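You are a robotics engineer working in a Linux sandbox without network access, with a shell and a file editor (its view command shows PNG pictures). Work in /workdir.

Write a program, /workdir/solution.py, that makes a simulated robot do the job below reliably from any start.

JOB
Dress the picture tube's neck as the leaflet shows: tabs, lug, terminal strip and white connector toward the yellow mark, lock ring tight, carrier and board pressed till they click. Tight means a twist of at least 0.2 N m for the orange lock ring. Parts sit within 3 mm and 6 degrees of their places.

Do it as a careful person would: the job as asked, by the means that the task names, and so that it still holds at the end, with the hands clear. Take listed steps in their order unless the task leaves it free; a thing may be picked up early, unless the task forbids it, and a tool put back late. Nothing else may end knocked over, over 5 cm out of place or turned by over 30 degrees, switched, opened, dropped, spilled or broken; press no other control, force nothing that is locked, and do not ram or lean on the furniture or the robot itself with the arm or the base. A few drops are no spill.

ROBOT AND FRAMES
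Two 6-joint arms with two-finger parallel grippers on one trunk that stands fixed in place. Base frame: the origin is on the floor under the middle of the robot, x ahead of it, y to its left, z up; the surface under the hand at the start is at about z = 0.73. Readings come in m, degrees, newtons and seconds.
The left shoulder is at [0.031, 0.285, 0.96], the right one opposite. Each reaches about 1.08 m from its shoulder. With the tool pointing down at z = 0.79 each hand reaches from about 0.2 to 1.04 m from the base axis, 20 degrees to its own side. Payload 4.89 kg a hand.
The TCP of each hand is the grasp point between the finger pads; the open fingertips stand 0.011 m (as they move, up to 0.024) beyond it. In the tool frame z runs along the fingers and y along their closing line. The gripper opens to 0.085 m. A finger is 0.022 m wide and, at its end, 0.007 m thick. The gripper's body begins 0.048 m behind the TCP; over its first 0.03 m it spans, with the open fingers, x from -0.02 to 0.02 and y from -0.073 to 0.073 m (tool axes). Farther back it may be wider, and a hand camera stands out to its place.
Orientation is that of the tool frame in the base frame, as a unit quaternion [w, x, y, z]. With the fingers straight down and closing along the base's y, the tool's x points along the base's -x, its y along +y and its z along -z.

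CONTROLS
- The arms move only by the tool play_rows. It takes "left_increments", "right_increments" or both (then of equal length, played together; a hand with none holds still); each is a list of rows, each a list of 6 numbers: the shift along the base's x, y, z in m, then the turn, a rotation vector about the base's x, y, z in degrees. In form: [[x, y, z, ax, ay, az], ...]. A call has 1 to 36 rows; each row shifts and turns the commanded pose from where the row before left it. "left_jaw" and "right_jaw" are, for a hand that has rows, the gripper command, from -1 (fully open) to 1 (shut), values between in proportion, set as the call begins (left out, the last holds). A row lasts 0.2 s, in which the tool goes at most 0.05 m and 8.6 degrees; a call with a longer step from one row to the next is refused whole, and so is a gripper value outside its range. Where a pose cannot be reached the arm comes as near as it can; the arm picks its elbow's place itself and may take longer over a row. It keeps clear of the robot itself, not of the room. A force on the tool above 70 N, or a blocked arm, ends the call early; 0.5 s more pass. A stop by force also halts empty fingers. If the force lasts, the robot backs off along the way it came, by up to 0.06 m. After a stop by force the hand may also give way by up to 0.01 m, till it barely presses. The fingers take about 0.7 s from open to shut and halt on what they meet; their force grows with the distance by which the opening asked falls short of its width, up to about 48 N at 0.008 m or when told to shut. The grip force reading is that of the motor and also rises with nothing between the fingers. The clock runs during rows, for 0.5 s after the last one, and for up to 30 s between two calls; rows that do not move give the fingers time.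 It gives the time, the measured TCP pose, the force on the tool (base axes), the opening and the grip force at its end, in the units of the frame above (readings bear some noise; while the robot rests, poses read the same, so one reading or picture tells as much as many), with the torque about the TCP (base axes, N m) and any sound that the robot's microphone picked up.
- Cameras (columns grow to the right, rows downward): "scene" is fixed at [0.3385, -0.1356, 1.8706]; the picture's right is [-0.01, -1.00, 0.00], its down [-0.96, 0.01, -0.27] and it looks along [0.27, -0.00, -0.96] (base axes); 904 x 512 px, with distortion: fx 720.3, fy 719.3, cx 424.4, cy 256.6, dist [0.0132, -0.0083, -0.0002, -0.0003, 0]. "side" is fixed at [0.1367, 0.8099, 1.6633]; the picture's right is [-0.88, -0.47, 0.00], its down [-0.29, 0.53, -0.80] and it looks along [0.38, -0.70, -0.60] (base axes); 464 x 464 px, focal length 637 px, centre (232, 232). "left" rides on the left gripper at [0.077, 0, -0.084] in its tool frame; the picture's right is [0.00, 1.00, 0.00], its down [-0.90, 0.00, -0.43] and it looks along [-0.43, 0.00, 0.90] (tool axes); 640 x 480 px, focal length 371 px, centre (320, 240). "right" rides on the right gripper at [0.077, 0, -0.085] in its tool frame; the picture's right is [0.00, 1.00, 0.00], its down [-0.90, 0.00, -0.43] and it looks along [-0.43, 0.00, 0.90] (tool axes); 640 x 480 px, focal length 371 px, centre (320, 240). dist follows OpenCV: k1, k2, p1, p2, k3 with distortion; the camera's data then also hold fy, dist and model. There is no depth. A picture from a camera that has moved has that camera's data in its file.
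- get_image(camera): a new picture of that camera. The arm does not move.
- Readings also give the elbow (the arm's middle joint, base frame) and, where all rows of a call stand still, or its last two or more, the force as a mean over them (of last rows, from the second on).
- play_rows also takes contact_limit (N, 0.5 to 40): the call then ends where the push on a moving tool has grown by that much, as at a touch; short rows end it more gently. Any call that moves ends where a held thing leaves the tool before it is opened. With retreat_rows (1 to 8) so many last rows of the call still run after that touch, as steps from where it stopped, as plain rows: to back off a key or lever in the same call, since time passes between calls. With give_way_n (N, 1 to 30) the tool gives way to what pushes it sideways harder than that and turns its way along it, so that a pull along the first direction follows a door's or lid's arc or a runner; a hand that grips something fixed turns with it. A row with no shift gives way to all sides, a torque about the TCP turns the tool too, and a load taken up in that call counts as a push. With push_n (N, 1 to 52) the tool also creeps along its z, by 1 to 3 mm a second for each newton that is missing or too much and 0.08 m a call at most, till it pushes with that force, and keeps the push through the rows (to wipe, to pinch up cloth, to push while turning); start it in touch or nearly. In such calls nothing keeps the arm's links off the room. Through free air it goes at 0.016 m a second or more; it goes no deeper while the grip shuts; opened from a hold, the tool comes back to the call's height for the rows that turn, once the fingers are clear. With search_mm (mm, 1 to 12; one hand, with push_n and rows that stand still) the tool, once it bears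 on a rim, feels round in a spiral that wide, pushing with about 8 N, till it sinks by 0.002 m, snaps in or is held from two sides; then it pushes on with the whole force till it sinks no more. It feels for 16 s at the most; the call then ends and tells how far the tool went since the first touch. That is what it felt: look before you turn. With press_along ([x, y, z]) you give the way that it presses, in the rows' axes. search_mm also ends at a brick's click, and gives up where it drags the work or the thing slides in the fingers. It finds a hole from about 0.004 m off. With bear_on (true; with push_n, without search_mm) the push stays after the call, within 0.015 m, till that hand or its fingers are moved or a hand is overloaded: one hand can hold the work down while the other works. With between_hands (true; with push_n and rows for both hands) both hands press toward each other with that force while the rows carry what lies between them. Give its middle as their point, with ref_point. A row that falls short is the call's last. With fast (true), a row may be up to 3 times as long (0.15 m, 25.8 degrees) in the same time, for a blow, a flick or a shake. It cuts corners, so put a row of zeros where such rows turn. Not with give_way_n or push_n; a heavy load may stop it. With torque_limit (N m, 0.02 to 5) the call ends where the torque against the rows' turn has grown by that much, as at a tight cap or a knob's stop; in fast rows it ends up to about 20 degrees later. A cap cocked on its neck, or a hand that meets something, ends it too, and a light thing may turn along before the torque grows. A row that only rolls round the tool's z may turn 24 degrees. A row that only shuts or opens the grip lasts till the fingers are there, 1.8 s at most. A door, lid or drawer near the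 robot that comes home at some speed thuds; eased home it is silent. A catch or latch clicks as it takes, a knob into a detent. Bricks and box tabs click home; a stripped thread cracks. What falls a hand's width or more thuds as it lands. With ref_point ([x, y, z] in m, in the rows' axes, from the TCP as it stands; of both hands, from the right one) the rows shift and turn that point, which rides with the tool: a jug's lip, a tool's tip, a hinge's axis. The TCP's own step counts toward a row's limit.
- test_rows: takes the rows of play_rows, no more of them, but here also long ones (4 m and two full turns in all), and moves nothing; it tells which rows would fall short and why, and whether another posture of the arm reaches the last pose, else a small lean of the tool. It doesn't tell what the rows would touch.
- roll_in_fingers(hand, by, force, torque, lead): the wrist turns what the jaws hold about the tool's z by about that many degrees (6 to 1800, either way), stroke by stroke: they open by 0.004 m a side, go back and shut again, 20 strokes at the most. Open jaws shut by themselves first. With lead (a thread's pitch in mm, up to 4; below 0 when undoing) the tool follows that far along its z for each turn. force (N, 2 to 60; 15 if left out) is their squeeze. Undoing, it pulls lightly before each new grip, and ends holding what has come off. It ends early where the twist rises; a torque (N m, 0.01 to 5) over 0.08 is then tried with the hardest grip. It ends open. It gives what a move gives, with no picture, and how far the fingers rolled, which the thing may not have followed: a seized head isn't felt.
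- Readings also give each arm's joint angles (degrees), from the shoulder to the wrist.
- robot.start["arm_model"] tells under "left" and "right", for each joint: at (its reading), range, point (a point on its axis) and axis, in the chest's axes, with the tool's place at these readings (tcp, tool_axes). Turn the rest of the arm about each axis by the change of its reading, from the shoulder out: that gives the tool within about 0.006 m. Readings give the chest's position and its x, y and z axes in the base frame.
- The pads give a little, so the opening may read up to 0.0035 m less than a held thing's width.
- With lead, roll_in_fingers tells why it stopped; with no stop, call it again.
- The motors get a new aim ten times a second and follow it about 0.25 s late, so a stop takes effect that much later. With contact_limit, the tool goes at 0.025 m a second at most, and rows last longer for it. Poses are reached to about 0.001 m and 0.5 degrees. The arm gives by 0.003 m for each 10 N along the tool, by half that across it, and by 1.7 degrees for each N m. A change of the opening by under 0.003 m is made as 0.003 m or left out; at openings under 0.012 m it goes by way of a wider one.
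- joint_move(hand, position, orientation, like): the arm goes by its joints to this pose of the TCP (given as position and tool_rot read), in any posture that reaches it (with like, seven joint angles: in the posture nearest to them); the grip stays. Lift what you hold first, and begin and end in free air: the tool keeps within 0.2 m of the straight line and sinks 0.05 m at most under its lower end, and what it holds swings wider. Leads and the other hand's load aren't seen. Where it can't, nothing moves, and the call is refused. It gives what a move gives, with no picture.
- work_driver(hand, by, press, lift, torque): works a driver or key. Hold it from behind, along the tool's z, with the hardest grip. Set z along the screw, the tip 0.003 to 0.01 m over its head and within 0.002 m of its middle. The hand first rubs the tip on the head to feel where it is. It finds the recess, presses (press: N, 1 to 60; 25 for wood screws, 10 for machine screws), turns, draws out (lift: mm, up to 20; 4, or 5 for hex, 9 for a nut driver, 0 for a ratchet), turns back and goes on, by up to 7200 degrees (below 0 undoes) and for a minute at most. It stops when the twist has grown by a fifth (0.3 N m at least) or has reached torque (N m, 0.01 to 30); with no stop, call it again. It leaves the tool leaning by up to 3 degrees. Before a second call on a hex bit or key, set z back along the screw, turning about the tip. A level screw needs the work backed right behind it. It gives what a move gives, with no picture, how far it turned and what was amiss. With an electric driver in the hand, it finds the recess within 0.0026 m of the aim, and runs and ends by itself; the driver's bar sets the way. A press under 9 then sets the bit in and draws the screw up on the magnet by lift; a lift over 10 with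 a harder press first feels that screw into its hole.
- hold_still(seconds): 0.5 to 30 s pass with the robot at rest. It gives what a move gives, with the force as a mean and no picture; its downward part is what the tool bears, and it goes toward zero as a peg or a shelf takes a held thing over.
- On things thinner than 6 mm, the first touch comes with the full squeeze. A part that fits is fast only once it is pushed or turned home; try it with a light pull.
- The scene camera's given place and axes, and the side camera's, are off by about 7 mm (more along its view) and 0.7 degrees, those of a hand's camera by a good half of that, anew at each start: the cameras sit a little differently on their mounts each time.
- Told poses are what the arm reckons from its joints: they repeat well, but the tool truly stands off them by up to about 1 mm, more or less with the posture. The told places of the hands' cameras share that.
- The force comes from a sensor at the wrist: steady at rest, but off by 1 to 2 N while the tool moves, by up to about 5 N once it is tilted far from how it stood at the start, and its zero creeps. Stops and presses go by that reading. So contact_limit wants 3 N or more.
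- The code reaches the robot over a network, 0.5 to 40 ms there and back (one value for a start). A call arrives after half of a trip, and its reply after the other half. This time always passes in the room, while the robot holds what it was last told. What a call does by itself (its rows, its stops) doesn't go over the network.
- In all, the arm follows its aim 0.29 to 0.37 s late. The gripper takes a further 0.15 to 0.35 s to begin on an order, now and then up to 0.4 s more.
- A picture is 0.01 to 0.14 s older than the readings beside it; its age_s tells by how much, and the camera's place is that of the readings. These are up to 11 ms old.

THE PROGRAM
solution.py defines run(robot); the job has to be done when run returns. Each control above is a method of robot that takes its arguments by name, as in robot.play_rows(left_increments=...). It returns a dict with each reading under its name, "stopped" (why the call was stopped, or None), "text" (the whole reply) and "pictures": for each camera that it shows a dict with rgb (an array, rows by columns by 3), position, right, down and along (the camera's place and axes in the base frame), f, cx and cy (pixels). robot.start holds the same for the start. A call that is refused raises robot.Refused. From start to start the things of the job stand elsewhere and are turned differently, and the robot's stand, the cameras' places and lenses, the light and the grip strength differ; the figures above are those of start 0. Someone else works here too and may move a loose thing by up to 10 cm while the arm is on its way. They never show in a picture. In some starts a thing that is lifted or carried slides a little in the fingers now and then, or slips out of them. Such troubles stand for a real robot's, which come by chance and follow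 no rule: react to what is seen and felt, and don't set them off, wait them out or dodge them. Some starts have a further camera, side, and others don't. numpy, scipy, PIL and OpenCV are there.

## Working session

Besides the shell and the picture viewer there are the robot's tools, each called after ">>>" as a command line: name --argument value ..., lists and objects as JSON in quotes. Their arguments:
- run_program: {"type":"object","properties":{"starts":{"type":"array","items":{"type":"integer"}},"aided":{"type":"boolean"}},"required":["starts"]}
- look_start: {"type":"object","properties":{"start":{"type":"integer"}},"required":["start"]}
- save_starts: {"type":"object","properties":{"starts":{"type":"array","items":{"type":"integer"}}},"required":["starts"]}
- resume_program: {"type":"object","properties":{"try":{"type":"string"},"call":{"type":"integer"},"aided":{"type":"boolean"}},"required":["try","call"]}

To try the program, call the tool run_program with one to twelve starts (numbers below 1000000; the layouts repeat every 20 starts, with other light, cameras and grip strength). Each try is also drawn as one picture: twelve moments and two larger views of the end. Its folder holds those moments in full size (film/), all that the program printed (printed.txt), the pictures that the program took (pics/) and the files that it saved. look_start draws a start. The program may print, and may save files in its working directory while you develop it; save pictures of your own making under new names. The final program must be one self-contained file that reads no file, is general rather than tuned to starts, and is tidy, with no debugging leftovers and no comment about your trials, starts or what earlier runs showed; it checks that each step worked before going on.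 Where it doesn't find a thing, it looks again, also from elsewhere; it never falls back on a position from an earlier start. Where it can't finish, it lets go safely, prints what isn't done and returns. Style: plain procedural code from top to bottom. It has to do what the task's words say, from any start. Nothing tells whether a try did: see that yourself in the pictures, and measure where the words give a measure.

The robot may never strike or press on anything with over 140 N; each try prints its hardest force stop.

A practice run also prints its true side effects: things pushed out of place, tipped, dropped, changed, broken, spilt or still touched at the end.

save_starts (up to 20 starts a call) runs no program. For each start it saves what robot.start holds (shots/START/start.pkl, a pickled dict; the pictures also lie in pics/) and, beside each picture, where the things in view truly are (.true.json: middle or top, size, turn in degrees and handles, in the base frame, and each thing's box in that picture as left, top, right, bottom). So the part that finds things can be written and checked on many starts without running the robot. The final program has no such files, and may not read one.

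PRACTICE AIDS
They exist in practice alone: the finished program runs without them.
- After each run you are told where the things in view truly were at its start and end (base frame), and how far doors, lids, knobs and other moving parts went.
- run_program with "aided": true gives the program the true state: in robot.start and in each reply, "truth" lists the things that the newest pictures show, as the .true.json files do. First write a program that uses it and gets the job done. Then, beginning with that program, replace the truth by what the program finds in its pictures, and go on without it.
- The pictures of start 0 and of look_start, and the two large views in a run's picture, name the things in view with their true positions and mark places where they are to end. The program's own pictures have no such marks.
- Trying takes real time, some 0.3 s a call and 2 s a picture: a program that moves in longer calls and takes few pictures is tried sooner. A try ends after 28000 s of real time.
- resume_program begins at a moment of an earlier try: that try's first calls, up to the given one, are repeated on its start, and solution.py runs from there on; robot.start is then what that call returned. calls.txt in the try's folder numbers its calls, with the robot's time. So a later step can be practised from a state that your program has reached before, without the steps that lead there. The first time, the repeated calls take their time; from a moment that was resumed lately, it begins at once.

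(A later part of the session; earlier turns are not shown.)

View /workdir/tmp/all0.png

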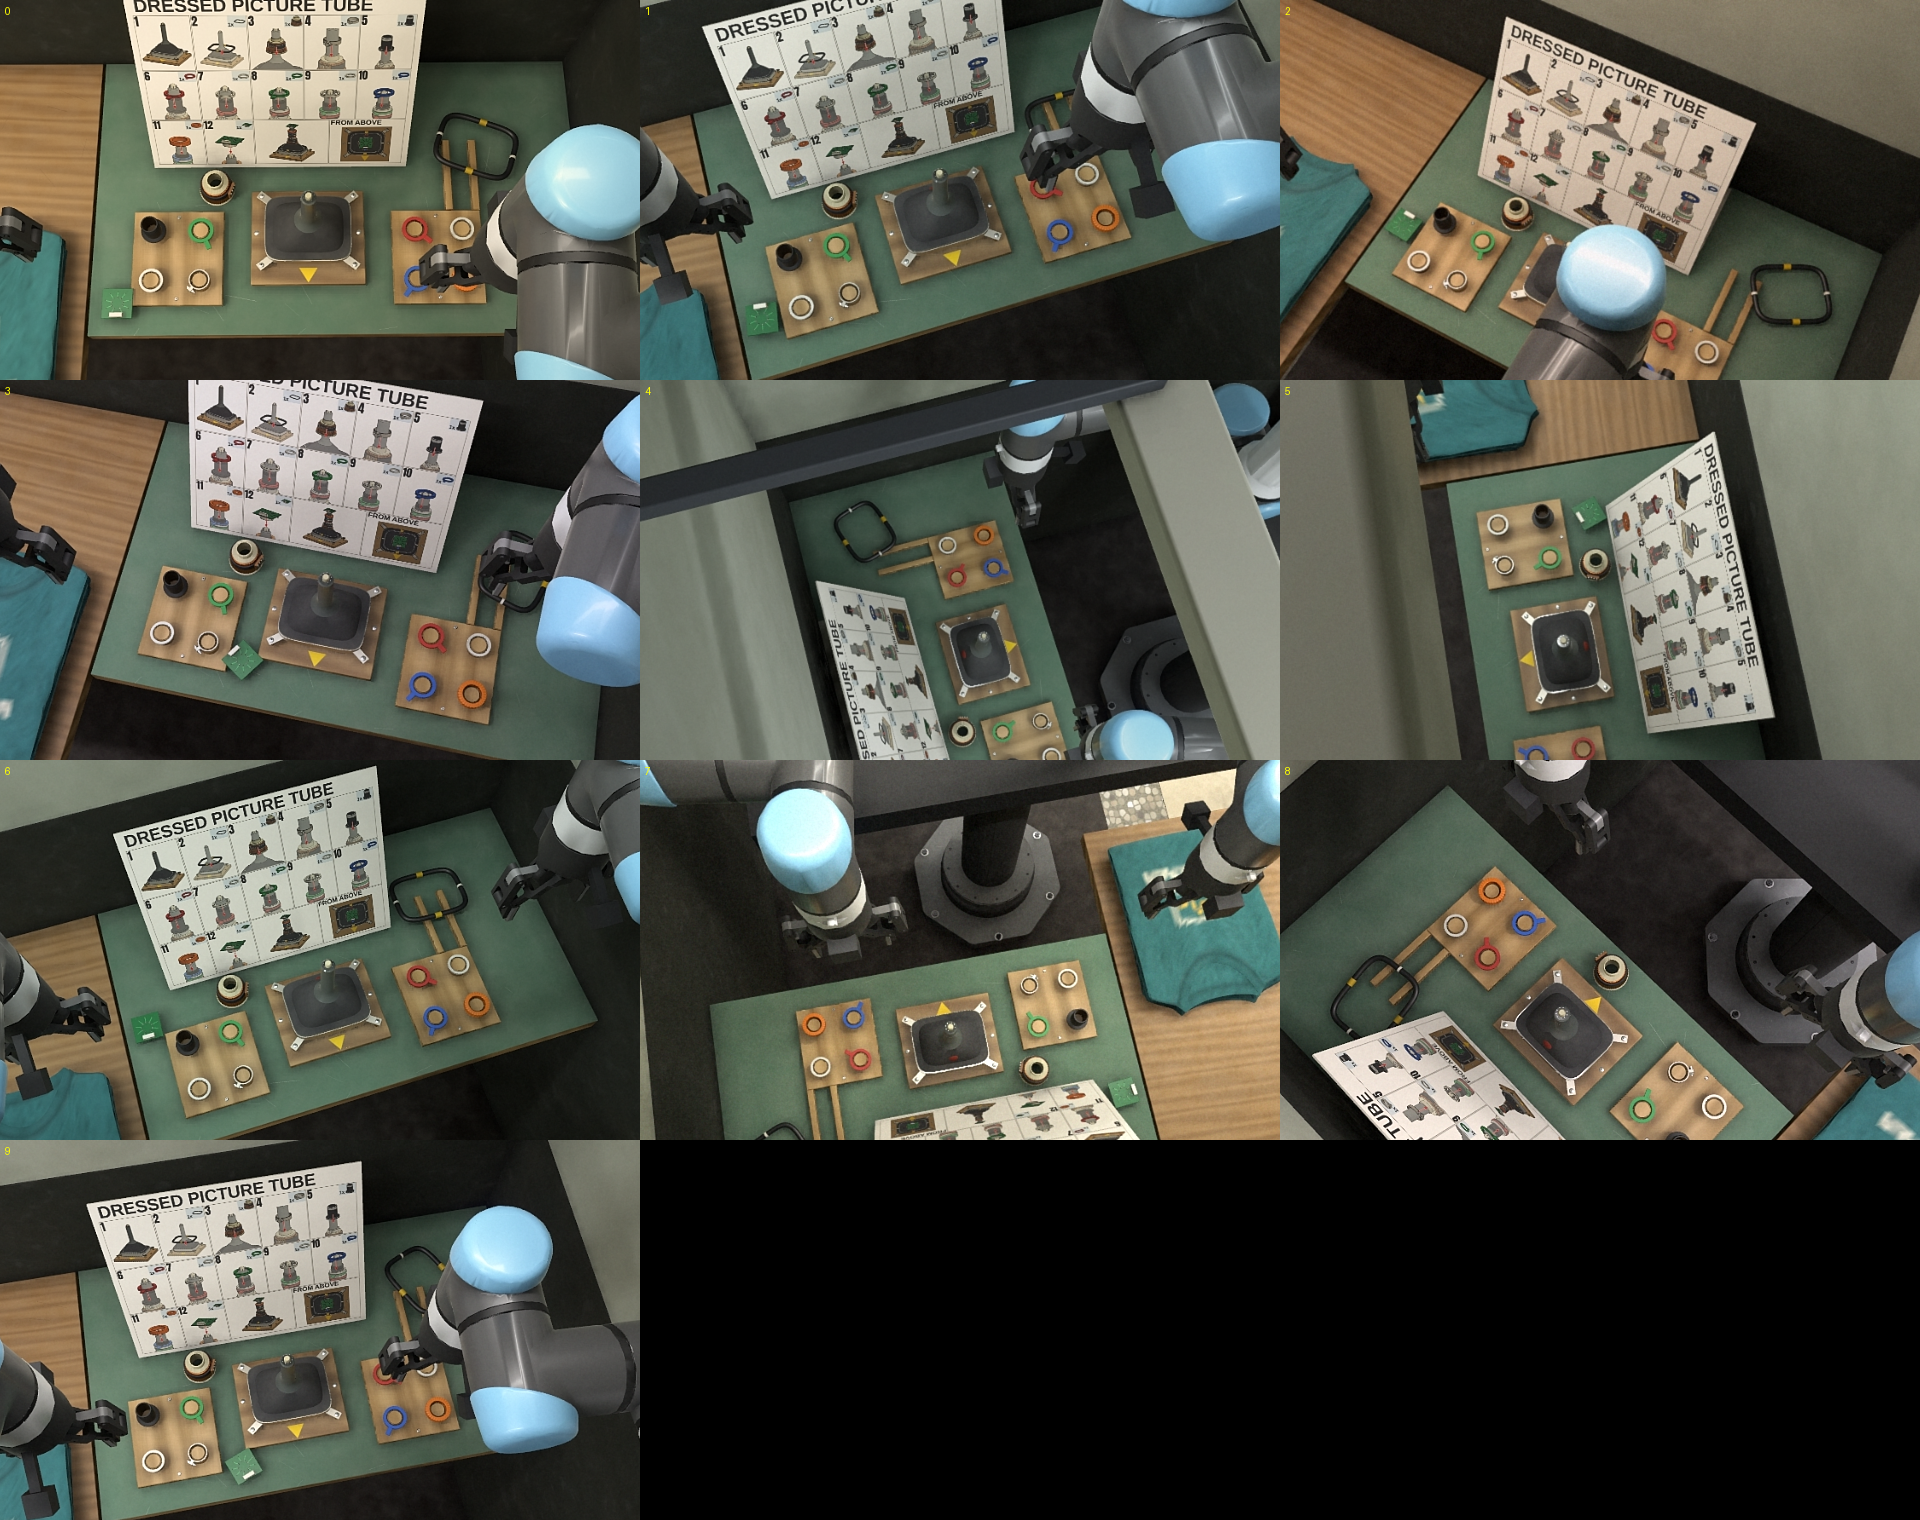

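View /workdir/tmp/all1.png

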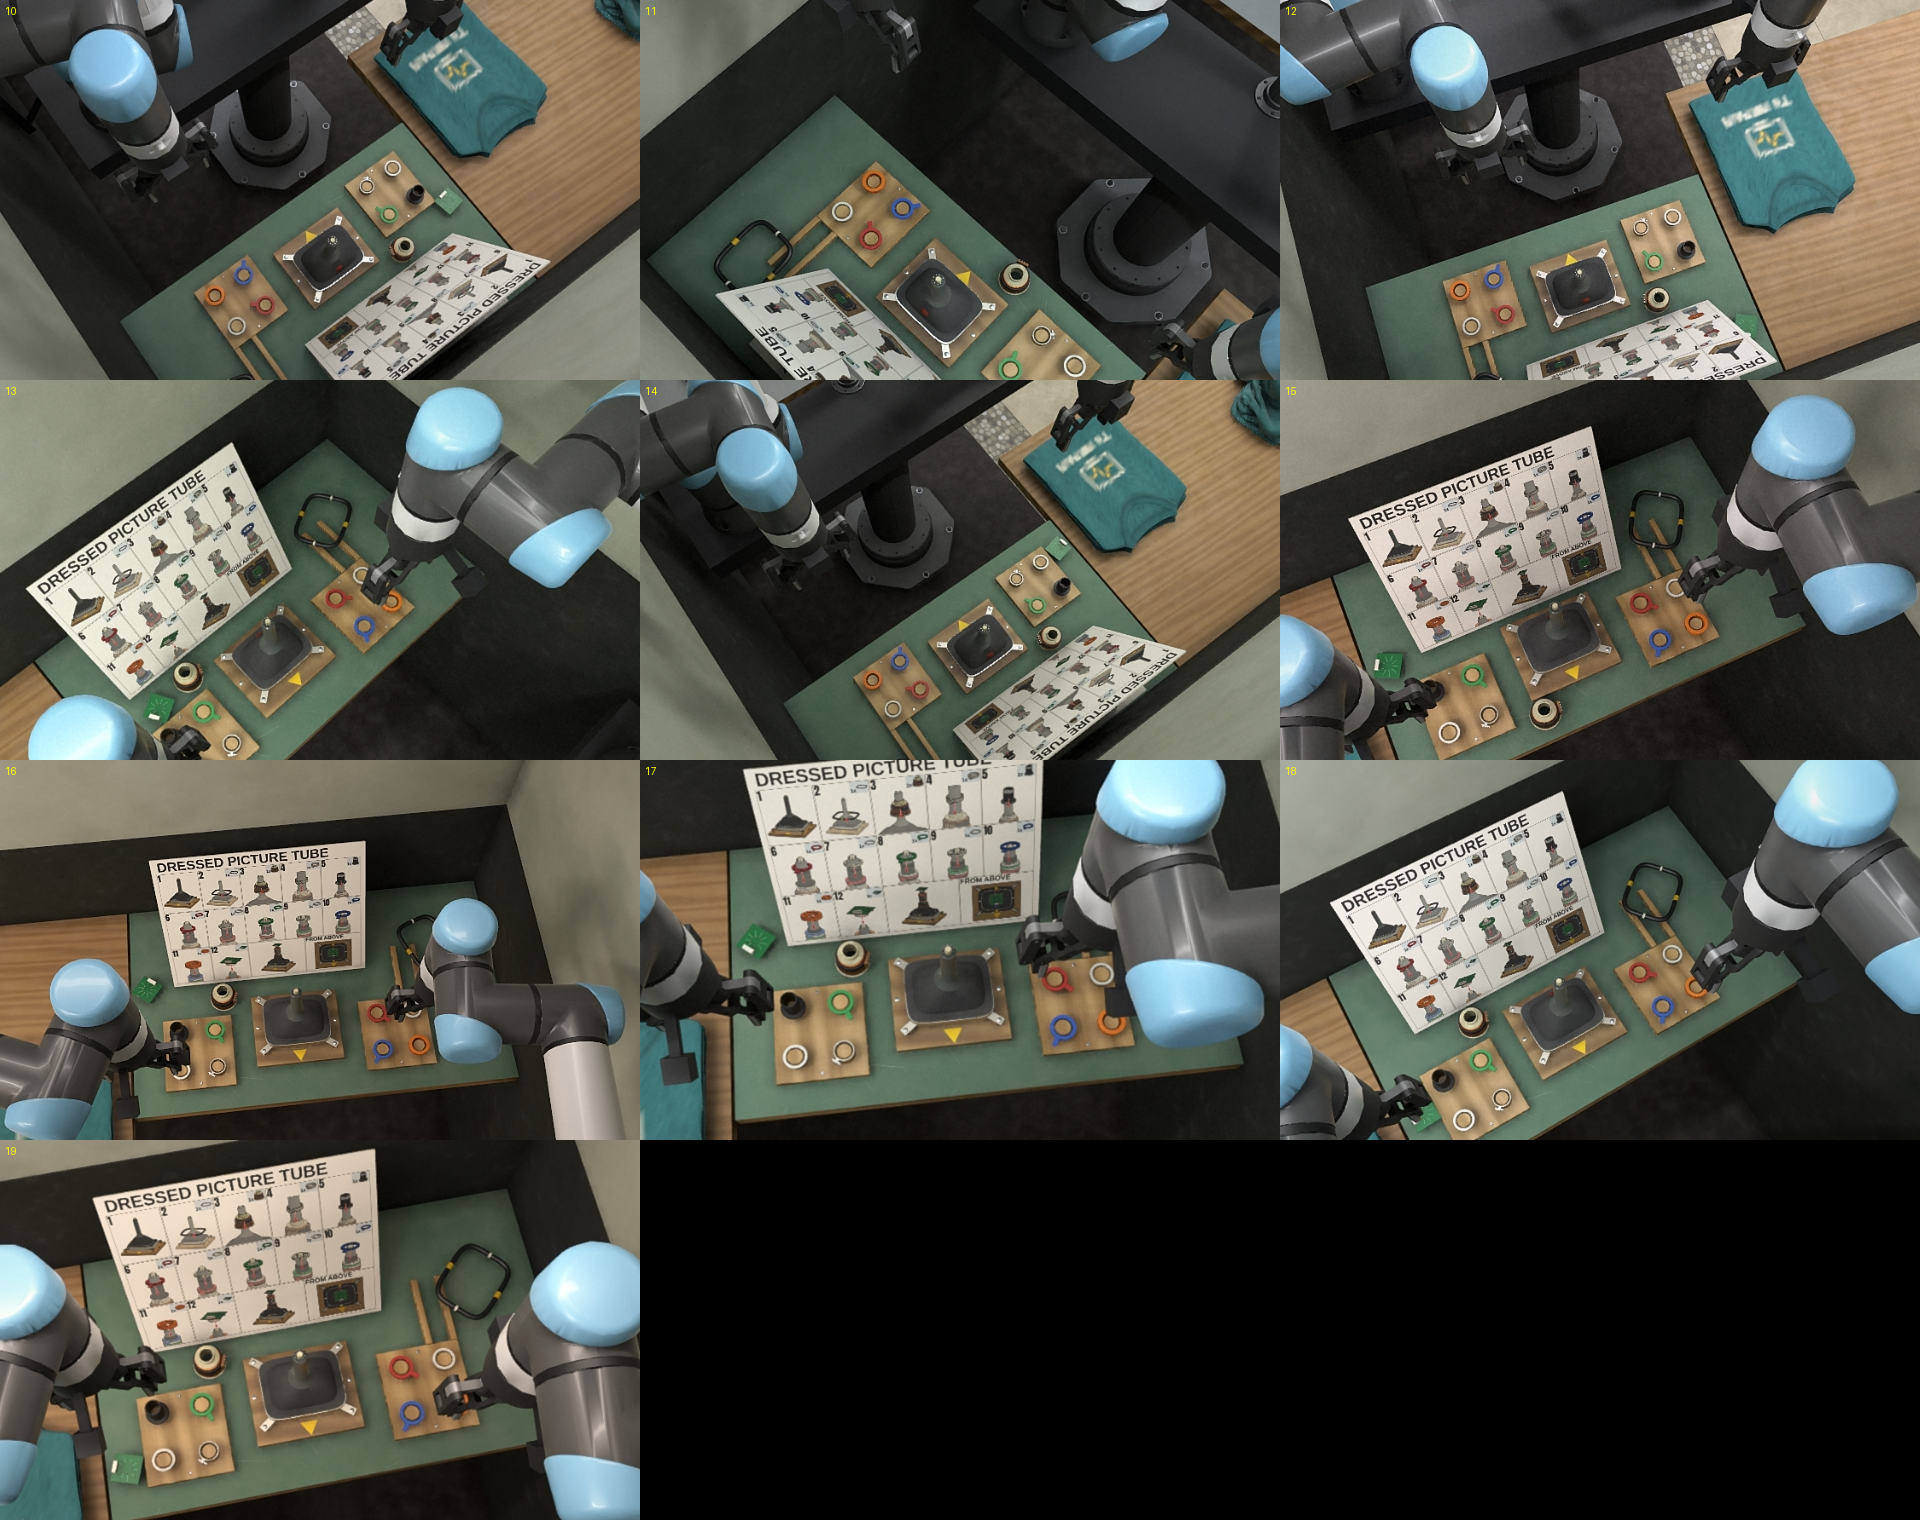

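```bash
cd /workdir; cat > tmp/tr.py <<'E'
import json,glob
import numpy as np
def truth(s):
    d={}
    for c in ['scene','left','right','side']:
        try: t=json.load(open(f'/workdir/shots/{s}/pics/000_{c}.true.json'))
        except: continue
        for th in t['things']:
            n=th['name']
            if 'spacer' in n: n+= ' L' if th['centre'][1]>-0.15 else ' R'
            d[n]=th
    return d
if __name__=='__main__':
    T=[truth(s) for s in range(20)]
    names=sorted({n for t in T for n in t})
    for n in names:
        print(n)
        if any(k in n for k in ['coil','yoke','board']):
          for s,t in enumerate(T):
            if n in t: th=t[n]; print('  ',s,th['centre'],th['size'],th['yaw'],th['tilt'],th['foot_top_z'],{k:v for k,v in th.items() if k not in ('name','centre','size','yaw','tilt','foot_top_z','box')})
        else:
            c=np.array([t[n]['centre'] for t in T if n in t]); print('  ',c.min(0),c.max(0),[t[n]['yaw'] for t in T if n in t], {tuple(t[n]['size']) for t in T if n in t})
    for t in T:
        a=np.array(t['white spacer ring L']['centre']);b=np.array(t['orange lock ring']['centre'])
        print(np.round(np.degrees(np.arctan2(-(a-b)[0],(a-b)[1])),1),np.linalg.norm(a-b).round(4),end='; ')
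E
python3 tmp/tr.py
```

```text
black degaussing coil
   0 [0.83, -0.429, 0.741] [0.14, 0.111, 0.014] -110.0 7 [0.727, 0.755] {}
   1 [0.735, -0.45, 0.747] [0.14, 0.111, 0.014] -90.0 0 [0.74, 0.754] {}
   2 [0.846, -0.478, 0.741] [0.14, 0.111, 0.014] -60.0 5 [0.727, 0.755] {}
   3 [0.825, -0.44, 0.742] [0.14, 0.111, 0.014] 162.0 6 [0.726, 0.758] {}
   4 [0.797, -0.477, 0.741] [0.14, 0.111, 0.014] -72.0 5 [0.727, 0.755] {}
   5 [0.859, -0.445, 0.741] [0.14, 0.111, 0.014] 11.0 5 [0.726, 0.756] {}
   6 [0.839, -0.399, 0.741] [0.14, 0.111, 0.014] -91.0 7 [0.727, 0.755] {}
   7 [0.793, -0.589, 0.735] [0.14, 0.111, 0.014] -156.0 0 [0.728, 0.742] {}
   8 [0.807, -0.448, 0.741] [0.14, 0.111, 0.014] 7.0 6 [0.727, 0.755] {}
   9 [0.854, -0.43, 0.742] [0.14, 0.111, 0.014] -153.0 7 [0.726, 0.757] {}
   10 [0.778, -0.589, 0.735] [0.14, 0.111, 0.014] -13.0 0 [0.728, 0.742] {}
   11 [0.806, -0.499, 0.741] [0.14, 0.111, 0.014] 1.0 5 [0.727, 0.755] {}
   12 [0.854, -0.414, 0.742] [0.14, 0.111, 0.014] 136.0 6 [0.726, 0.758] {}
   13 [0.837, -0.431, 0.742] [0.14, 0.111, 0.014] 119.0 6 [0.726, 0.758] {}
   14 [0.85, -0.467, 0.741] [0.14, 0.111, 0.014] -160.0 7 [0.727, 0.755] {}
   15 [0.837, -0.431, 0.742] [0.14, 0.111, 0.014] 147.0 6 [0.726, 0.759] {}
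   16 [0.84, -0.456, 0.741] [0.14, 0.111, 0.014] 24.0 7 [0.727, 0.755] {}
   17 [0.785, -0.4, 0.747] [0.14, 0.111, 0.014] -90.0 0 [0.74, 0.754] {}
   18 [0.824, -0.442, 0.742] [0.14, 0.111, 0.014] -50.0 6 [0.727, 0.758] {}
   19 [0.768, -0.482, 0.742] [0.14, 0.111, 0.014] 136.0 6 [0.726, 0.757] {}
black ring carrier
   [0.631 0.003 0.771] [0.681 0.103 0.771] [90.0, 90.0, 90.0, 90.0, 90.0, 90.0, 90.0, 90.0, 90.0, 90.0, 90.0, 90.0, 90.0, 90.0, 90.0, 90.0, 90.0, 90.0, 90.0, 90.0] {(0.041, 0.041, 0.038)}
blue magnet ring
   [ 0.544 -0.413  0.754] [ 0.594 -0.313  0.754] [-125.0, -125.0, -125.0, -125.0, -125.0, -125.0, -125.0, -125.0, -125.0, -125.0, -125.0, -125.0, -125.0, -125.0, -125.0, -125.0, -125.0, -125.0, -125.0, -125.0] {(0.042, 0.055, 0.005)}
copper deflection yoke
   0 [0.76, 0.005, 0.752] [0.059, 0.059, 0.044] -20.0 0 [0.73, 0.774] {}
   1 [0.71, -0.045, 0.752] [0.059, 0.059, 0.044] -20.0 0 [0.73, 0.774] {}
   2 [0.76, 0.005, 0.752] [0.059, 0.059, 0.044] -20.0 0 [0.73, 0.774] {}
   3 [0.76, 0.005, 0.752] [0.059, 0.059, 0.044] -20.0 0 [0.73, 0.774] {}
   4 [0.71, 0.005, 0.752] [0.059, 0.059, 0.044] -20.0 0 [0.73, 0.774] {}
   5 [0.76, 0.005, 0.752] [0.059, 0.059, 0.044] -20.0 0 [0.73, 0.774] {}
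   6 [0.76, 0.005, 0.752] [0.059, 0.059, 0.044] -20.0 0 [0.73, 0.774] {}
   7 [0.71, -0.095, 0.752] [0.059, 0.059, 0.044] -20.0 0 [0.73, 0.774] {}
   8 [0.505, -0.213, 0.752] [0.059, 0.059, 0.044] -7.0 0 [0.73, 0.774] {}
   9 [0.76, 0.005, 0.752] [0.059, 0.059, 0.044] -20.0 0 [0.73, 0.774] {}
   10 [0.71, -0.095, 0.752] [0.059, 0.059, 0.044] -20.0 0 [0.73, 0.774] {}
   11 [0.5, -0.128, 0.752] [0.059, 0.059, 0.044] -75.0 0 [0.73, 0.774] {}
   12 [0.76, 0.005, 0.752] [0.059, 0.059, 0.044] -20.0 0 [0.73, 0.774] {}
   13 [0.76, 0.005, 0.752] [0.059, 0.059, 0.044] -20.0 0 [0.73, 0.774] {}
   14 [0.76, 0.005, 0.752] [0.059, 0.059, 0.044] -20.0 0 [0.73, 0.774] {}
   15 [0.564, -0.066, 0.752] [0.059, 0.059, 0.044] -7.0 0 [0.73, 0.774] {}
   16 [0.76, 0.005, 0.752] [0.059, 0.059, 0.044] -20.0 0 [0.73, 0.774] {}
   17 [0.76, 0.005, 0.752] [0.059, 0.059, 0.044] -20.0 0 [0.73, 0.774] {}
   18 [0.76, 0.005, 0.752] [0.059, 0.059, 0.044] -20.0 0 [0.73, 0.774] {}
   19 [0.71, 0.005, 0.752] [0.059, 0.059, 0.044] -20.0 0 [0.73, 0.774] {}
folded teal t-shirt
   [0.483 0.286 0.739] [0.541 0.386 0.759] [-91.0, -91.0, -89.0, -89.0, -91.0, -91.0, -91.0, -89.0, -91.0, -91.0, -91.0, -91.0, -89.0, -91.0, -89.0, -89.0] {(0.286, 0.372, 0.02)}
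green magnet ring
   [ 0.625 -0.076  0.754] [0.675 0.024 0.754] [-65.0, -65.0, -69.0, -65.0, -65.0, -65.0, -65.0, -65.0, -65.0, -65.0, -65.0, -65.0, -65.0, -65.0, -65.0, -65.0, -65.0, -65.0, -65.0, -65.0] {(0.042, 0.055, 0.005)}
green neck board
   0 [0.565, 0.158, 0.74] [0.048, 0.048, 0.021] -90.0 0 [0.73, 0.751] {}
   1 [0.553, 0.117, 0.74] [0.048, 0.048, 0.021] 82.0 0 [0.73, 0.751] {}
   2 [0.648, 0.169, 0.74] [0.048, 0.048, 0.021] 86.0 0 [0.73, 0.751] {}
   3 [0.585, -0.031, 0.74] [0.048, 0.048, 0.021] 146.0 0 [0.73, 0.751] {}
   4 [0.737, 0.166, 0.74] [0.048, 0.048, 0.021] 33.0 0 [0.73, 0.751] {}
   5 [0.765, 0.1, 0.74] [0.048, 0.048, 0.021] -70.0 0 [0.73, 0.751] {}
   6 [0.737, 0.164, 0.74] [0.048, 0.048, 0.021] -91.0 0 [0.73, 0.751] {}
   7 [0.783, 0.06, 0.74] [0.048, 0.048, 0.021] -175.0 0 [0.73, 0.751] {}
   8 [0.727, 0.111, 0.74] [0.048, 0.048, 0.021] -37.0 0 [0.73, 0.751] {}
   9 [0.565, -0.045, 0.74] [0.048, 0.048, 0.021] -69.0 0 [0.73, 0.751] {}
   10 [0.685, 0.061, 0.74] [0.048, 0.048, 0.021] -80.0 0 [0.73, 0.751] {}
   11 [0.751, 0.09, 0.74] [0.048, 0.048, 0.021] 122.0 0 [0.73, 0.751] {}
   12 [0.878, 0.164, 0.74] [0.048, 0.048, 0.021] 62.0 0 [0.73, 0.751] {}
   13 [0.748, 0.084, 0.74] [0.048, 0.048, 0.021] -149.0 0 [0.73, 0.751] {}
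   14 [0.593, 0.166, 0.74] [0.048, 0.048, 0.021] -168.0 0 [0.73, 0.751] {}
   15 [0.767, 0.164, 0.74] [0.048, 0.048, 0.021] 153.0 0 [0.73, 0.751] {}
   16 [0.795, 0.168, 0.74] [0.048, 0.048, 0.021] 52.0 0 [0.73, 0.751] {}
   17 [0.808, 0.161, 0.74] [0.048, 0.048, 0.021] -128.0 0 [0.73, 0.751] {}
   18 [0.649, 0.161, 0.74] [0.048, 0.048, 0.021] -177.0 0 [0.73, 0.751] {}
   19 [0.549, 0.168, 0.74] [0.048, 0.048, 0.021] 162.0 0 [0.73, 0.751] {}
orange lock ring
   [ 0.549 -0.493  0.757] [ 0.599 -0.393  0.757] [90.0, 90.0, 90.0, 90.0, 90.0, 90.0, 90.0, 90.0, 90.0, 90.0, 90.0, 90.0, 90.0, 90.0, 90.0, 90.0, 90.0, 90.0, 90.0, 90.0] {(0.044, 0.044, 0.01)}
red magnet ring
   [ 0.627 -0.422  0.754] [ 0.677 -0.322  0.754] [-40.0, -40.0, -40.0, -40.0, -40.0, -40.0, -40.0, -40.0, -41.0, -40.0, -40.0, -40.0, -40.0, -40.0, -40.0, -40.0, -40.0, -40.0, -40.0, -40.0] {(0.042, 0.055, 0.005)}
steel clamp band
   [ 0.546 -0.071  0.756] [0.596 0.03  0.756] [-130.0, -130.0, -130.0, -130.0, -130.0, -130.0, -130.0, -130.0, -130.0, -130.0, -130.0, -130.0, -130.0, -130.0, -130.0, -130.0, -130.0, -130.0, -130.0, -130.0] {(0.034, 0.04, 0.008)}
white spacer ring L
   [0.549 0.003 0.754] [0.599 0.103 0.754] [-90.0, -90.0, -90.0, -90.0, -90.0, -90.0, -90.0, -90.0, -90.0, -90.0, -90.0, -90.0, -90.0, -90.0, -90.0, -90.0, -90.0, -90.0, -90.0, -90.0] {(0.039, 0.039, 0.005)}
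white spacer ring R
   [ 0.631 -0.493  0.754] [ 0.681 -0.392  0.754] [-90.0, -90.0, -90.0, -90.0, -90.0, -90.0, -90.0, -90.0, -90.0, -90.0, -90.0, -90.0, -90.0, -90.0, -90.0, -90.0, -90.0, -90.0, -90.0, -91.0] {(0.039, 0.039, 0.005)}
-0.0 0.496; -0.0 0.496; -0.0 0.496; -0.0 0.496; -0.0 0.496; -0.0 0.496; -0.0 0.496; -0.0 0.496; -0.0 0.496; -0.0 0.496; -0.0 0.496; -0.0 0.496; -0.0 0.496; -0.0 0.496; -0.0 0.496; -0.0 0.496; -0.0 0.496; -0.0 0.496; -0.0 0.496; -0.0 0.496; 
```

```bash
cd /workdir; cat > tmp/geo.py <<'E'
import json,pickle,numpy as np,cv2
def cam(path):
    c=json.load(open(path)); 
    for k in ('position','right','down','along'): c[k]=np.array(c[k],float)
    return c
def ray(c,u,v):
    d=c['along']+c['right']*(u-c['cx'])/c['f']+c['down']*(v-c['cy'])/c.get('fy',c['f'])
    return d/np.linalg.norm(d)
def onz(c,u,v,z):
    d=ray(c,u,v); return c['position']+d*(z-c['position'][2])/d[2]
def tri(obs):
    A=np.zeros((3,3));b=np.zeros(3)
    for c,u,v in obs:
        d=ray(c,u,v);M=np.eye(3)-np.outer(d,d);A+=M;b+=M@c['position']
    return np.linalg.solve(A,b)
def proj(c,P):
    d=np.asarray(P)-c['position']; z=d@c['along']
    return np.stack([c['cx']+c['f']*(d@c['right'])/z,c['cy']+c.get('fy',c['f'])*(d@c['down'])/z],-1)
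E
cd tmp; python3 -c "
from geo import *
S=cam('../shots/0/pics/000_scene.json');L=cam('../shots/0/pics/000_left.json');D=cam('../shots/0/pics/000_side.json')
print('neck',tri([(S,428.3,195.5),(L,24,290)]))
print('leaf bl',onz(S,275,167.5,.73),'br',onz(S,526,166,.73))
print('table',onz(S,208,336,.73),onz(S,224,63,.73),onz(S,682,62,.73))
S=cam('../shots/16/pics/000_scene.json')
print(tri([(S,150+120,860-760),(D,30,196)]))
"

```

```text
neck [ 0.68760809 -0.14750477  0.91945299]
leaf bl [0.81756757 0.11182978 0.73      ] br [ 0.81407771 -0.31561804  0.73      ]
table [0.52960779 0.20677624 0.73      ] [1.01896321 0.21067015 0.73      ] [ 1.00907516 -0.60335853  0.73      ]
[0.94350002 0.11496829 0.99610037]
```

```bash
cd /workdir; mkdir -p dev; cat > dev/base.py <<'E'
import numpy as np, cv2, pickle, time
from scipy.spatial.transform import Rotation as Rot
S={}
DOWN=np.diag([-1.,1,-1])
def note(r):
    S['last']=r; return r
def pose(h):
    r=S['last']; q=r[h+'_tool_rot']
    return np.array(r[h+'_position'],float), Rot.from_quat([q[1],q[2],q[3],q[0]]).as_matrix()
def ori(yaw=0,tilt=0,roll=0):
    return Rot.from_euler('z',yaw,degrees=True).as_matrix()@Rot.from_euler('y',-tilt,degrees=True).as_matrix()@Rot.from_euler('x',roll,degrees=True).as_matrix()@DOWN
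def jawcmd(w): return float(np.clip(1-2*w/0.085,-1,1))
def move(robot,h,p=None,R=None,w=None,step=0.045,turn=8.0,still=0,**kw):
    p0,R0=pose(h)
    d=np.zeros(3) if p is None else np.array(p)-p0
    rv=np.zeros(3) if R is None else Rot.from_matrix(R@R0.T).as_rotvec(degrees=True)
    n=int(max(1,np.ceil(np.linalg.norm(d)/step),np.ceil(np.linalg.norm(rv)/turn)))
    rows=[list(map(float,np.r_[d,rv]/n))]*n+[[0.]*6]*still
    while rows:
        a={h+'_increments':rows[:36]}; rows=rows[36:]
        if w is not None: a[h+'_jaw']=jawcmd(w)
        r=note(robot.play_rows(**a,**kw))
        if r['stopped']: print('stopped',r['stopped']); break
    return r
def show(tag,h='right'):
    r=S['last']; print(tag,'t',r['time_s'],r[h+'_position'],r[h+'_tool_rot'],'F',r[h+'_force'],'T',r[h+'_ft_torque'],'w',r[h+'_gripper_width'],r[h+'_grip_force'])
def snap(robot,h,tag=''):
    r=robot.get_image(camera=h)
    pic=r['pictures'][h]
    if h in('left','right'): pic['tcp'],pic['R']=pose(h)
    pic['tag']=tag
    S.setdefault('pics',[]).append(pic)
    return pic
def dump():
    pickle.dump(S.get('pics',[]),open('pics.pkl','wb'))
E
cat dev/base.py > solution.py; cat >> solution.py <<'E'
def run(robot):
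    note(robot.start)
    r=move(robot,'left',[0.40,0.45,1.15])
    print(r['text']); print(r.keys(), r['pictures'].keys())
    r=robot.get_image(camera='right'); print(r['text'], r.keys())
    h='right'
    for y in (-0.22,-0.1,0.02):
        move(robot,h,[0.80,y,1.0],ori(0,10)); show('leaf'); snap(robot,h,'leaf')
    move(robot,h,[0.80,0.02,0.90],ori(0,10)); snap(robot,h,'leaf')
    move(robot,h,[0.80,0.02,1.0],ori(0,10))
    move(robot,h,[0.80,-0.26,1.0],ori(0,10))
    move(robot,h,[0.81,-0.27,0.85],ori(0,10)); snap(robot,h,'leaf')
    move(robot,h,[0.80,-0.26,1.0],ori(0,10))
    for yaw in (0,90,-90):
        move(robot,h,[0.68,-0.147,0.98],ori(yaw)); show('top'); snap(robot,h,'top')
        move(robot,h,[0.68,-0.147,0.95],ori(yaw)); show('top'); snap(robot,h,'top')
        move(robot,h,[0.68,-0.147,0.98],ori(0))
    move(robot,h,[0.60,-0.147,0.98],ori(0,64.5))
    move(robot,h,[0.60,-0.147,0.90],ori(0,64.5)); show('side'); snap(robot,h,'side')
    move(robot,h,[0.66,-0.147,0.94],ori(0,64.5)); show('side'); snap(robot,h,'side')
    move(robot,h,[0.58,-0.147,0.98],ori(0,0))
    for x,y,z in [(0.596,0.03,0.79),(0.565,0.158,0.79),(0.681,0.103,0.82),(0.675,0.024,0.80),(0.76,0.005,0.81)]:
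        move(robot,h,[x,y,0.98],ori(0,0))
        move(robot,h,[x,y,z],ori(0,0)); show('part'); snap(robot,h,'part')
        move(robot,h,[x,y,0.98],ori(0,0))
    for x,y,z in [(0.599,-0.393,0.79),(0.83,-0.429,0.87)]:
        move(robot,h,[x,y,0.98],ori(0,0))
        move(robot,h,[x,y,z],ori(0,0)); show('part'); snap(robot,h,'part')
        move(robot,h,[x,y,0.98],ori(0,0))
    dump()
E
```

```text
(no output)
```

>>> run_program --starts '[0]' --aided true

```text
start 0: the program ran to its end; ended at 73 s after 64 calls; force stops 0; side effects: none; picture: runs/003_start0/film.png
truly, at the start (base frame, m): black degaussing coil middle [0.83, -0.429, 0.741], turned -110.0 degrees; copper deflection yoke middle [0.76, 0.005, 0.752], turned -20.0 degrees; steel clamp band middle [0.596, 0.03, 0.756], turned -130.0 degrees; red magnet ring middle [0.677, -0.322, 0.754], turned -40.0 degrees; white spacer ring middle [0.599, 0.103, 0.754], turned -90.0 degrees; green magnet ring middle [0.675, 0.024, 0.754], turned -65.0 degrees; white spacer ring middle [0.681, -0.393, 0.754], turned -90.0 degrees; blue magnet ring middle [0.594, -0.313, 0.754], turned -125.0 degrees; black ring carrier middle [0.681, 0.103, 0.771], turned 90.0 degrees; orange lock ring middle [0.599, -0.393, 0.757], turned 90.0 degrees; green neck board middle [0.565, 0.158, 0.74], turned -90.0 degrees
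truly, at the end (base frame, m): black degaussing coil middle [0.83, -0.429, 0.741], turned -110.0 degrees; copper deflection yoke middle [0.76, 0.005, 0.752], turned -20.0 degrees; steel clamp band middle [0.596, 0.03, 0.756], turned -130.0 degrees; red magnet ring middle [0.677, -0.322, 0.754], turned -40.0 degrees; white spacer ring middle [0.599, 0.103, 0.754], turned -90.0 degrees; green magnet ring middle [0.675, 0.024, 0.754], turned -65.0 degrees; white spacer ring middle [0.681, -0.393, 0.754], turned -90.0 degrees; blue magnet ring middle [0.594, -0.313, 0.754], turned -125.0 degrees; black ring carrier middle [0.681, 0.103, 0.771], turned 90.0 degrees; orange lock ring middle [0.599, -0.393, 0.757], turned 90.0 degrees; green neck board middle [0.565, 0.158, 0.74], turned -90.0 degrees; picture tube leaflet middle [0.894, -0.1, 0.863], turned -90.0 degrees; folded teal t-shirt middle [0.533, 0.383, 0.759], turned -89.0 degrees; folded teal t-shirt middle [0.541, 0.386, 0.739], turned -91.0 degrees
_width', 'left_grip_force', 'left_joint angles', 'left_elbow', 'right_position', 'right_tool_rot', 'right_force', 'right_ft_torque', 'right_gripper_width', 'right_grip_force', 'right_joint angles', 'right_elbow', "left joints allow a turn about the tool's z of", 'chest position', 'chest axes', 'truth', 'pictures']) dict_keys([])
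taken dict_keys(['stopped', 'text', 'taken', 'truth', 'pictures'])
leaf t 4.3 [0.8, -0.2199, 1.0004] [0.085, 0.0, 0.996, -0.002] F [-0.4, -0.2, 0.2] T [0.04, -0.03, 0.0] w 0.0852 0.1
leaf t 6.4 [0.7998, -0.1014, 0.9998] [0.091, 0.001, 0.996, 0.003] F [-0.1, -0.6, -0.3] T [0.1, 0.01, 0.01] w 0.0852 0.1
leaf t 7.7 [0.8001, 0.0199, 1.0001] [0.085, 0.001, 0.996, -0.003] F [-0.1, -0.6, -0.1] T [0.08, 0.01, 0.01] w 0.0852 0.0
top t 17.3 [0.6802, -0.146, 0.9802] [0.001, 0.0, 1.0, 0.0] F [0.6, -0.6, -0.1] T [0.09, 0.1, -0.01] w 0.0852 0.1
top t 18.1 [0.6805, -0.148, 0.9497] [0.0, 0.0, 1.0, 0.001] F [0.4, -0.3, 0.3] T [0.04, 0.06, 0.0] w 0.0852 0.1
top t 22.0 [0.6795, -0.1469, 0.9798] [0.001, -0.707, 0.707, -0.001] F [0.4, -0.3, 0.1] T [0.03, 0.07, -0.01] w 0.0852 0.1
top t 22.9 [0.6798, -0.1465, 0.9506] [0.001, -0.706, 0.708, -0.001] F [0.8, -0.2, 0.4] T [0.04, 0.13, -0.01] w 0.0852 0.0
top t 28.9 [0.6802, -0.1467, 0.9801] [-0.001, 0.706, 0.708, 0.0] F [0.3, -0.1, -0.5] T [0.02, 0.05, -0.01] w 0.0852 0.0
top t 29.9 [0.6796, -0.1478, 0.9501] [0.001, 0.709, 0.705, 0.002] F [0.1, -0.2, -0.3] T [0.03, 0.04, 0.01] w 0.0852 0.1
side t 36.3 [0.5997, -0.1475, 0.8996] [0.534, 0.002, 0.846, 0.0] F [0.2, 0.8, -1.2] T [-0.04, -0.04, -0.09] w 0.0852 0.1
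side t 37.4 [0.6606, -0.1467, 0.9405] [0.533, 0.002, 0.846, -0.001] F [-0.5, 0.8, -1.7] T [-0.06, -0.16, -0.11] w 0.0852 0.2
part t 44.6 [0.5962, 0.0309, 0.7899] [0.0, 0.003, 1.0, 0.002] F [0.5, -0.3, 0.3] T [0.06, 0.07, 0.0] w 0.0852 0.1
part t 49.2 [0.5653, 0.1579, 0.7905] [0.0, 0.0, 1.0, 0.0] F [0.3, -0.7, 0.6] T [0.09, 0.06, 0.01] w 0.0852 0.1
part t 53.5 [0.6809, 0.1034, 0.82] [0.0, 0.0, 1.0, 0.0] F [0.2, -0.4, 0.3] T [0.06, 0.03, 0.01] w 0.0852 0.1
part t 57.6 [0.6755, 0.0235, 0.8002] [0.0, 0.0, 1.0, 0.0] F [0.3, -0.1, 0.3] T [0.02, 0.05, 0.0] w 0.0852 0.0
part t 61.5 [0.7599, 0.0054, 0.8097] [-0.001, 0.0, 1.0, -0.001] F [0.4, -0.3, 0.1] T [0.05, 0.07, 0.0] w 0.0852 0.0
part t 67.3 [0.5987, -0.3927, 0.7903] [-0.002, 0.0, 1.0, 0.001] F [0.4, -0.3, 0.4] T [0.04, 0.08, 0.0] w 0.0852 0.0
part t 72.0 [0.8303, -0.4286, 0.8699] [0.0, 0.0, 1.0, 0.001] F [0.7, -0.6, 0.2] T [0.08, 0.12, -0.02] w 0.0852 0.0
```

```bash
cd /workdir; ls runs/003_start0 runs/003_start0/*/; head -c 2500 runs/003_start0/printed.txt; head -5 runs/003_start0/calls.txt | cut -c1-300
cat > tmp/mont.py <<'E'
import sys,pickle,numpy as np,cv2
def mont(ims,out,cols=3,scale=1,labels=None):
    ims=[cv2.resize(np.ascontiguousarray(i),None,fx=scale,fy=scale,interpolation=cv2.INTER_CUBIC if scale>1 else cv2.INTER_AREA) for i in ims]
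    h=max(i.shape[0] for i in ims);w=max(i.shape[1] for i in ims)
    rows=-(-len(ims)//cols)
    W=np.zeros((rows*h,cols*w,3),np.uint8)
    for k,i in enumerate(ims):
        if i.ndim==2: i=np.dstack([i]*3)
        i=np.ascontiguousarray(i).astype(np.uint8)
        if labels: cv2.putText(i,str(labels[k]),(3,14),0,0.5,(255,255,0),1)
        W[k//cols*h:k//cols*h+i.shape[0],k%cols*w:k%cols*w+i.shape[1]]=i
    cv2.imwrite(out,W[...,::-1])
E
cd tmp; python3 -c "
from mont import *
P=pickle.load(open('../runs/003_start0/pics.pkl','rb'))
print([p['tag'] for p in P])
mont([P[i]['rgb'][::-1,::-1] for i in (0,2,3,4)],'a.png',2,1.5)
mont([P[i]['rgb'][::-1,::-1] for i in (11,12,6,8)],'b.png',2,1.5)
"
```

```text
runs/003_start0:
calls.txt
film
film.png
pics
pics.pkl
printed.txt
solution.py

runs/003_start0/film/:
00_0s.png
01_6s.png
02_13s.png
03_18s.png
04_26s.png
05_33s.png
06_46s.png
07_52s.png
08_58s.png
09_63s.png
10_69s.png
11_73s.png

runs/003_start0/pics/:
000_left.json
000_left.png
000_right.json
000_right.png
000_scene.json
000_scene.png
000_side.json
000_side.png
002_right.json
002_right.png
004_right.json
004_right.png
007_right.json
007_right.png
009_right.json
009_right.png
011_right.json
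011_right.png
016_right.json
016_right.png
019_right.json
019_right.png
022_right.json
022_right.png
025_right.json
025_right.png
027_right.json
027_right.png
031_right.json
031_right.png
033_right.json
033_right.png
038_right.json
038_right.png
040_right.json
040_right.png
045_right.json
045_right.png
050_right.json
050_right.png
055_right.json
055_right.png
060_right.json
060_right.png
064_right.json
064_right.png
069_right.json
069_right.png
074_right.json
074_right.png
time_s: 2.1
left_position: [0.4, 0.4492, 1.1494]
left_tool_rot: [0.001, 0.0, 1.0, -0.002]
left_force: [0.1, -0.3, -0.2]
left_ft_torque: [0.07, 0.04, -0.02]
left_gripper_width: 0.0852
left_grip_force: 0.2
left_joint angles: [-28.3, -24.5, 0.0, 108.0, 83.5, 89.7, -28.2]
left_elbow: [-0.0923, 0.33, 1.347]
right_position: [0.5039, -0.3211, 1.1514]
right_tool_rot: [0.0, -0.001, 1.0, 0.0]
right_force: [0.2, -0.2, -0.3]
right_ft_torque: [0.04, 0.06, 0.01]
right_gripper_width: 0.0852
right_grip_force: 0.0
right_joint angles: [-4.6, -7.7, 0.0, 95.9, 88.2, 90.0, -4.7]
right_elbow: [0.0041, -0.408, 1.381]
left joints allow a turn about the tool's z of: [140.0, -200.0]
chest position: [0.0002, -0.0001, 0.9602]
chest axes: [[1.0, 0.0001, 0.0], [-0.0001, 1.0, 0.0], [0.0, 0.0, 1.0]]
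dict_keys(['stopped', 'text', 'time_s', 'left_position', 'left_tool_rot', 'left_force', 'left_ft_torque', 'left_gripper_width', 'left_grip_force', 'left_joint angles', 'left_elbow', 'right_position', 'right_tool_rot', 'right_force', 'right_ft_torque', 'right_gripper_width', 'right_grip_force', 'right_joint angles', 'right_elbow', "left joints allow a turn about the tool's z of", 'chest position', 'chest axes', 'truth', 'pictures']) dict_keys([])
taken dict_keys(['stopped', 'text', 'taken', 'truth', 'pictures'])
leaf t 4.3 [0.8, -0.2199, 1.0004] [0.085, 0.0, 0.996, -0.002] F [-0.4, -0.2, 0.2] T [0.04, -0.03, 0.0] w 0.0852 0.1
leaf t 6.4 [0.7998, -0.1014, 0.9998] [0.091, 0.001, 0.996, 0.003] F [-0.1, -0.6, -0.3] T [0.1, 0.01, 0.01] w 0.0852 0.1
leaf t 7.7 [0.8001, 0.0199, 1.0001] [0.085, 0.001, 0.996, -0.003] F [-0.1, -0.6, -0.1] T [0.08, 0.01, 0.01] w 0.0852 0.0
top t 17.3 [0.6802, -0.146, 0.9802] [0.001, 0.0, 1.0, 0.0] F [0.6, -0.6, -0.1] T [0.09, 0.1, -0.01] w 0.0852 0.1
top t 18.1 [0.6805, -0.148, 0.9497] [0.0, 0.0, 1.0, 0.001] F [0.4, -0.3, 0.3] T [0.04, 0.06, 0.0] w 0.0852 0.1
top t 22.0 [0.6795, -0.1469, 0.9798] [0.001, -0.707, 0.707, -0.001] F [0.4, -0.3, 0.1] T [0.03, 0.07, -0.01] w 0.0852 0.1
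top t 22.9 [0.6798, -0.1465, 0.9506] [0.001, -0.706, 0.708, -0.001] F [0.8, -0.2, 0.4] T [0.04, 0.13, -0.01] w 0.0852 0.0
top t 28.9 [0.6802, -0.1467, 0.9801] [-0.001, 0.706, 0.708, 0.0] F [0.3, -0.1, -0.5] T [0.02, 0.05, -0.01] w 0.0852 0.0
top t 29.9 [0.6796, -0.1478, 0.9501] [0.001, 0.709, 0.705, 0.002] F [0.1, -0.2, -0.3] T [0.03, 0.04, 0.01] w 0.0852 0.1
side t 36.3 [0.5997, -0.1475, 0.8996] [0.534, 0.002, 0.846, 0.0] F [0.2, 0.8, -1.2] T [-0.04, -0.04, -0.09] w 0.0852 0.1
side t 37.4 [0.6601 2.1 s play_rows
2 2.1 s get_image
3 4.3 s play_rows
4 4.3 s get_image
5 6.4 s play_rows
['leaf', 'leaf', 'leaf', 'leaf', 'leaf', 'top', 'top', 'top', 'top', 'top', 'top', 'side', 'side', 'part', 'part', 'part', 'part', 'part', 'part', 'part']
```

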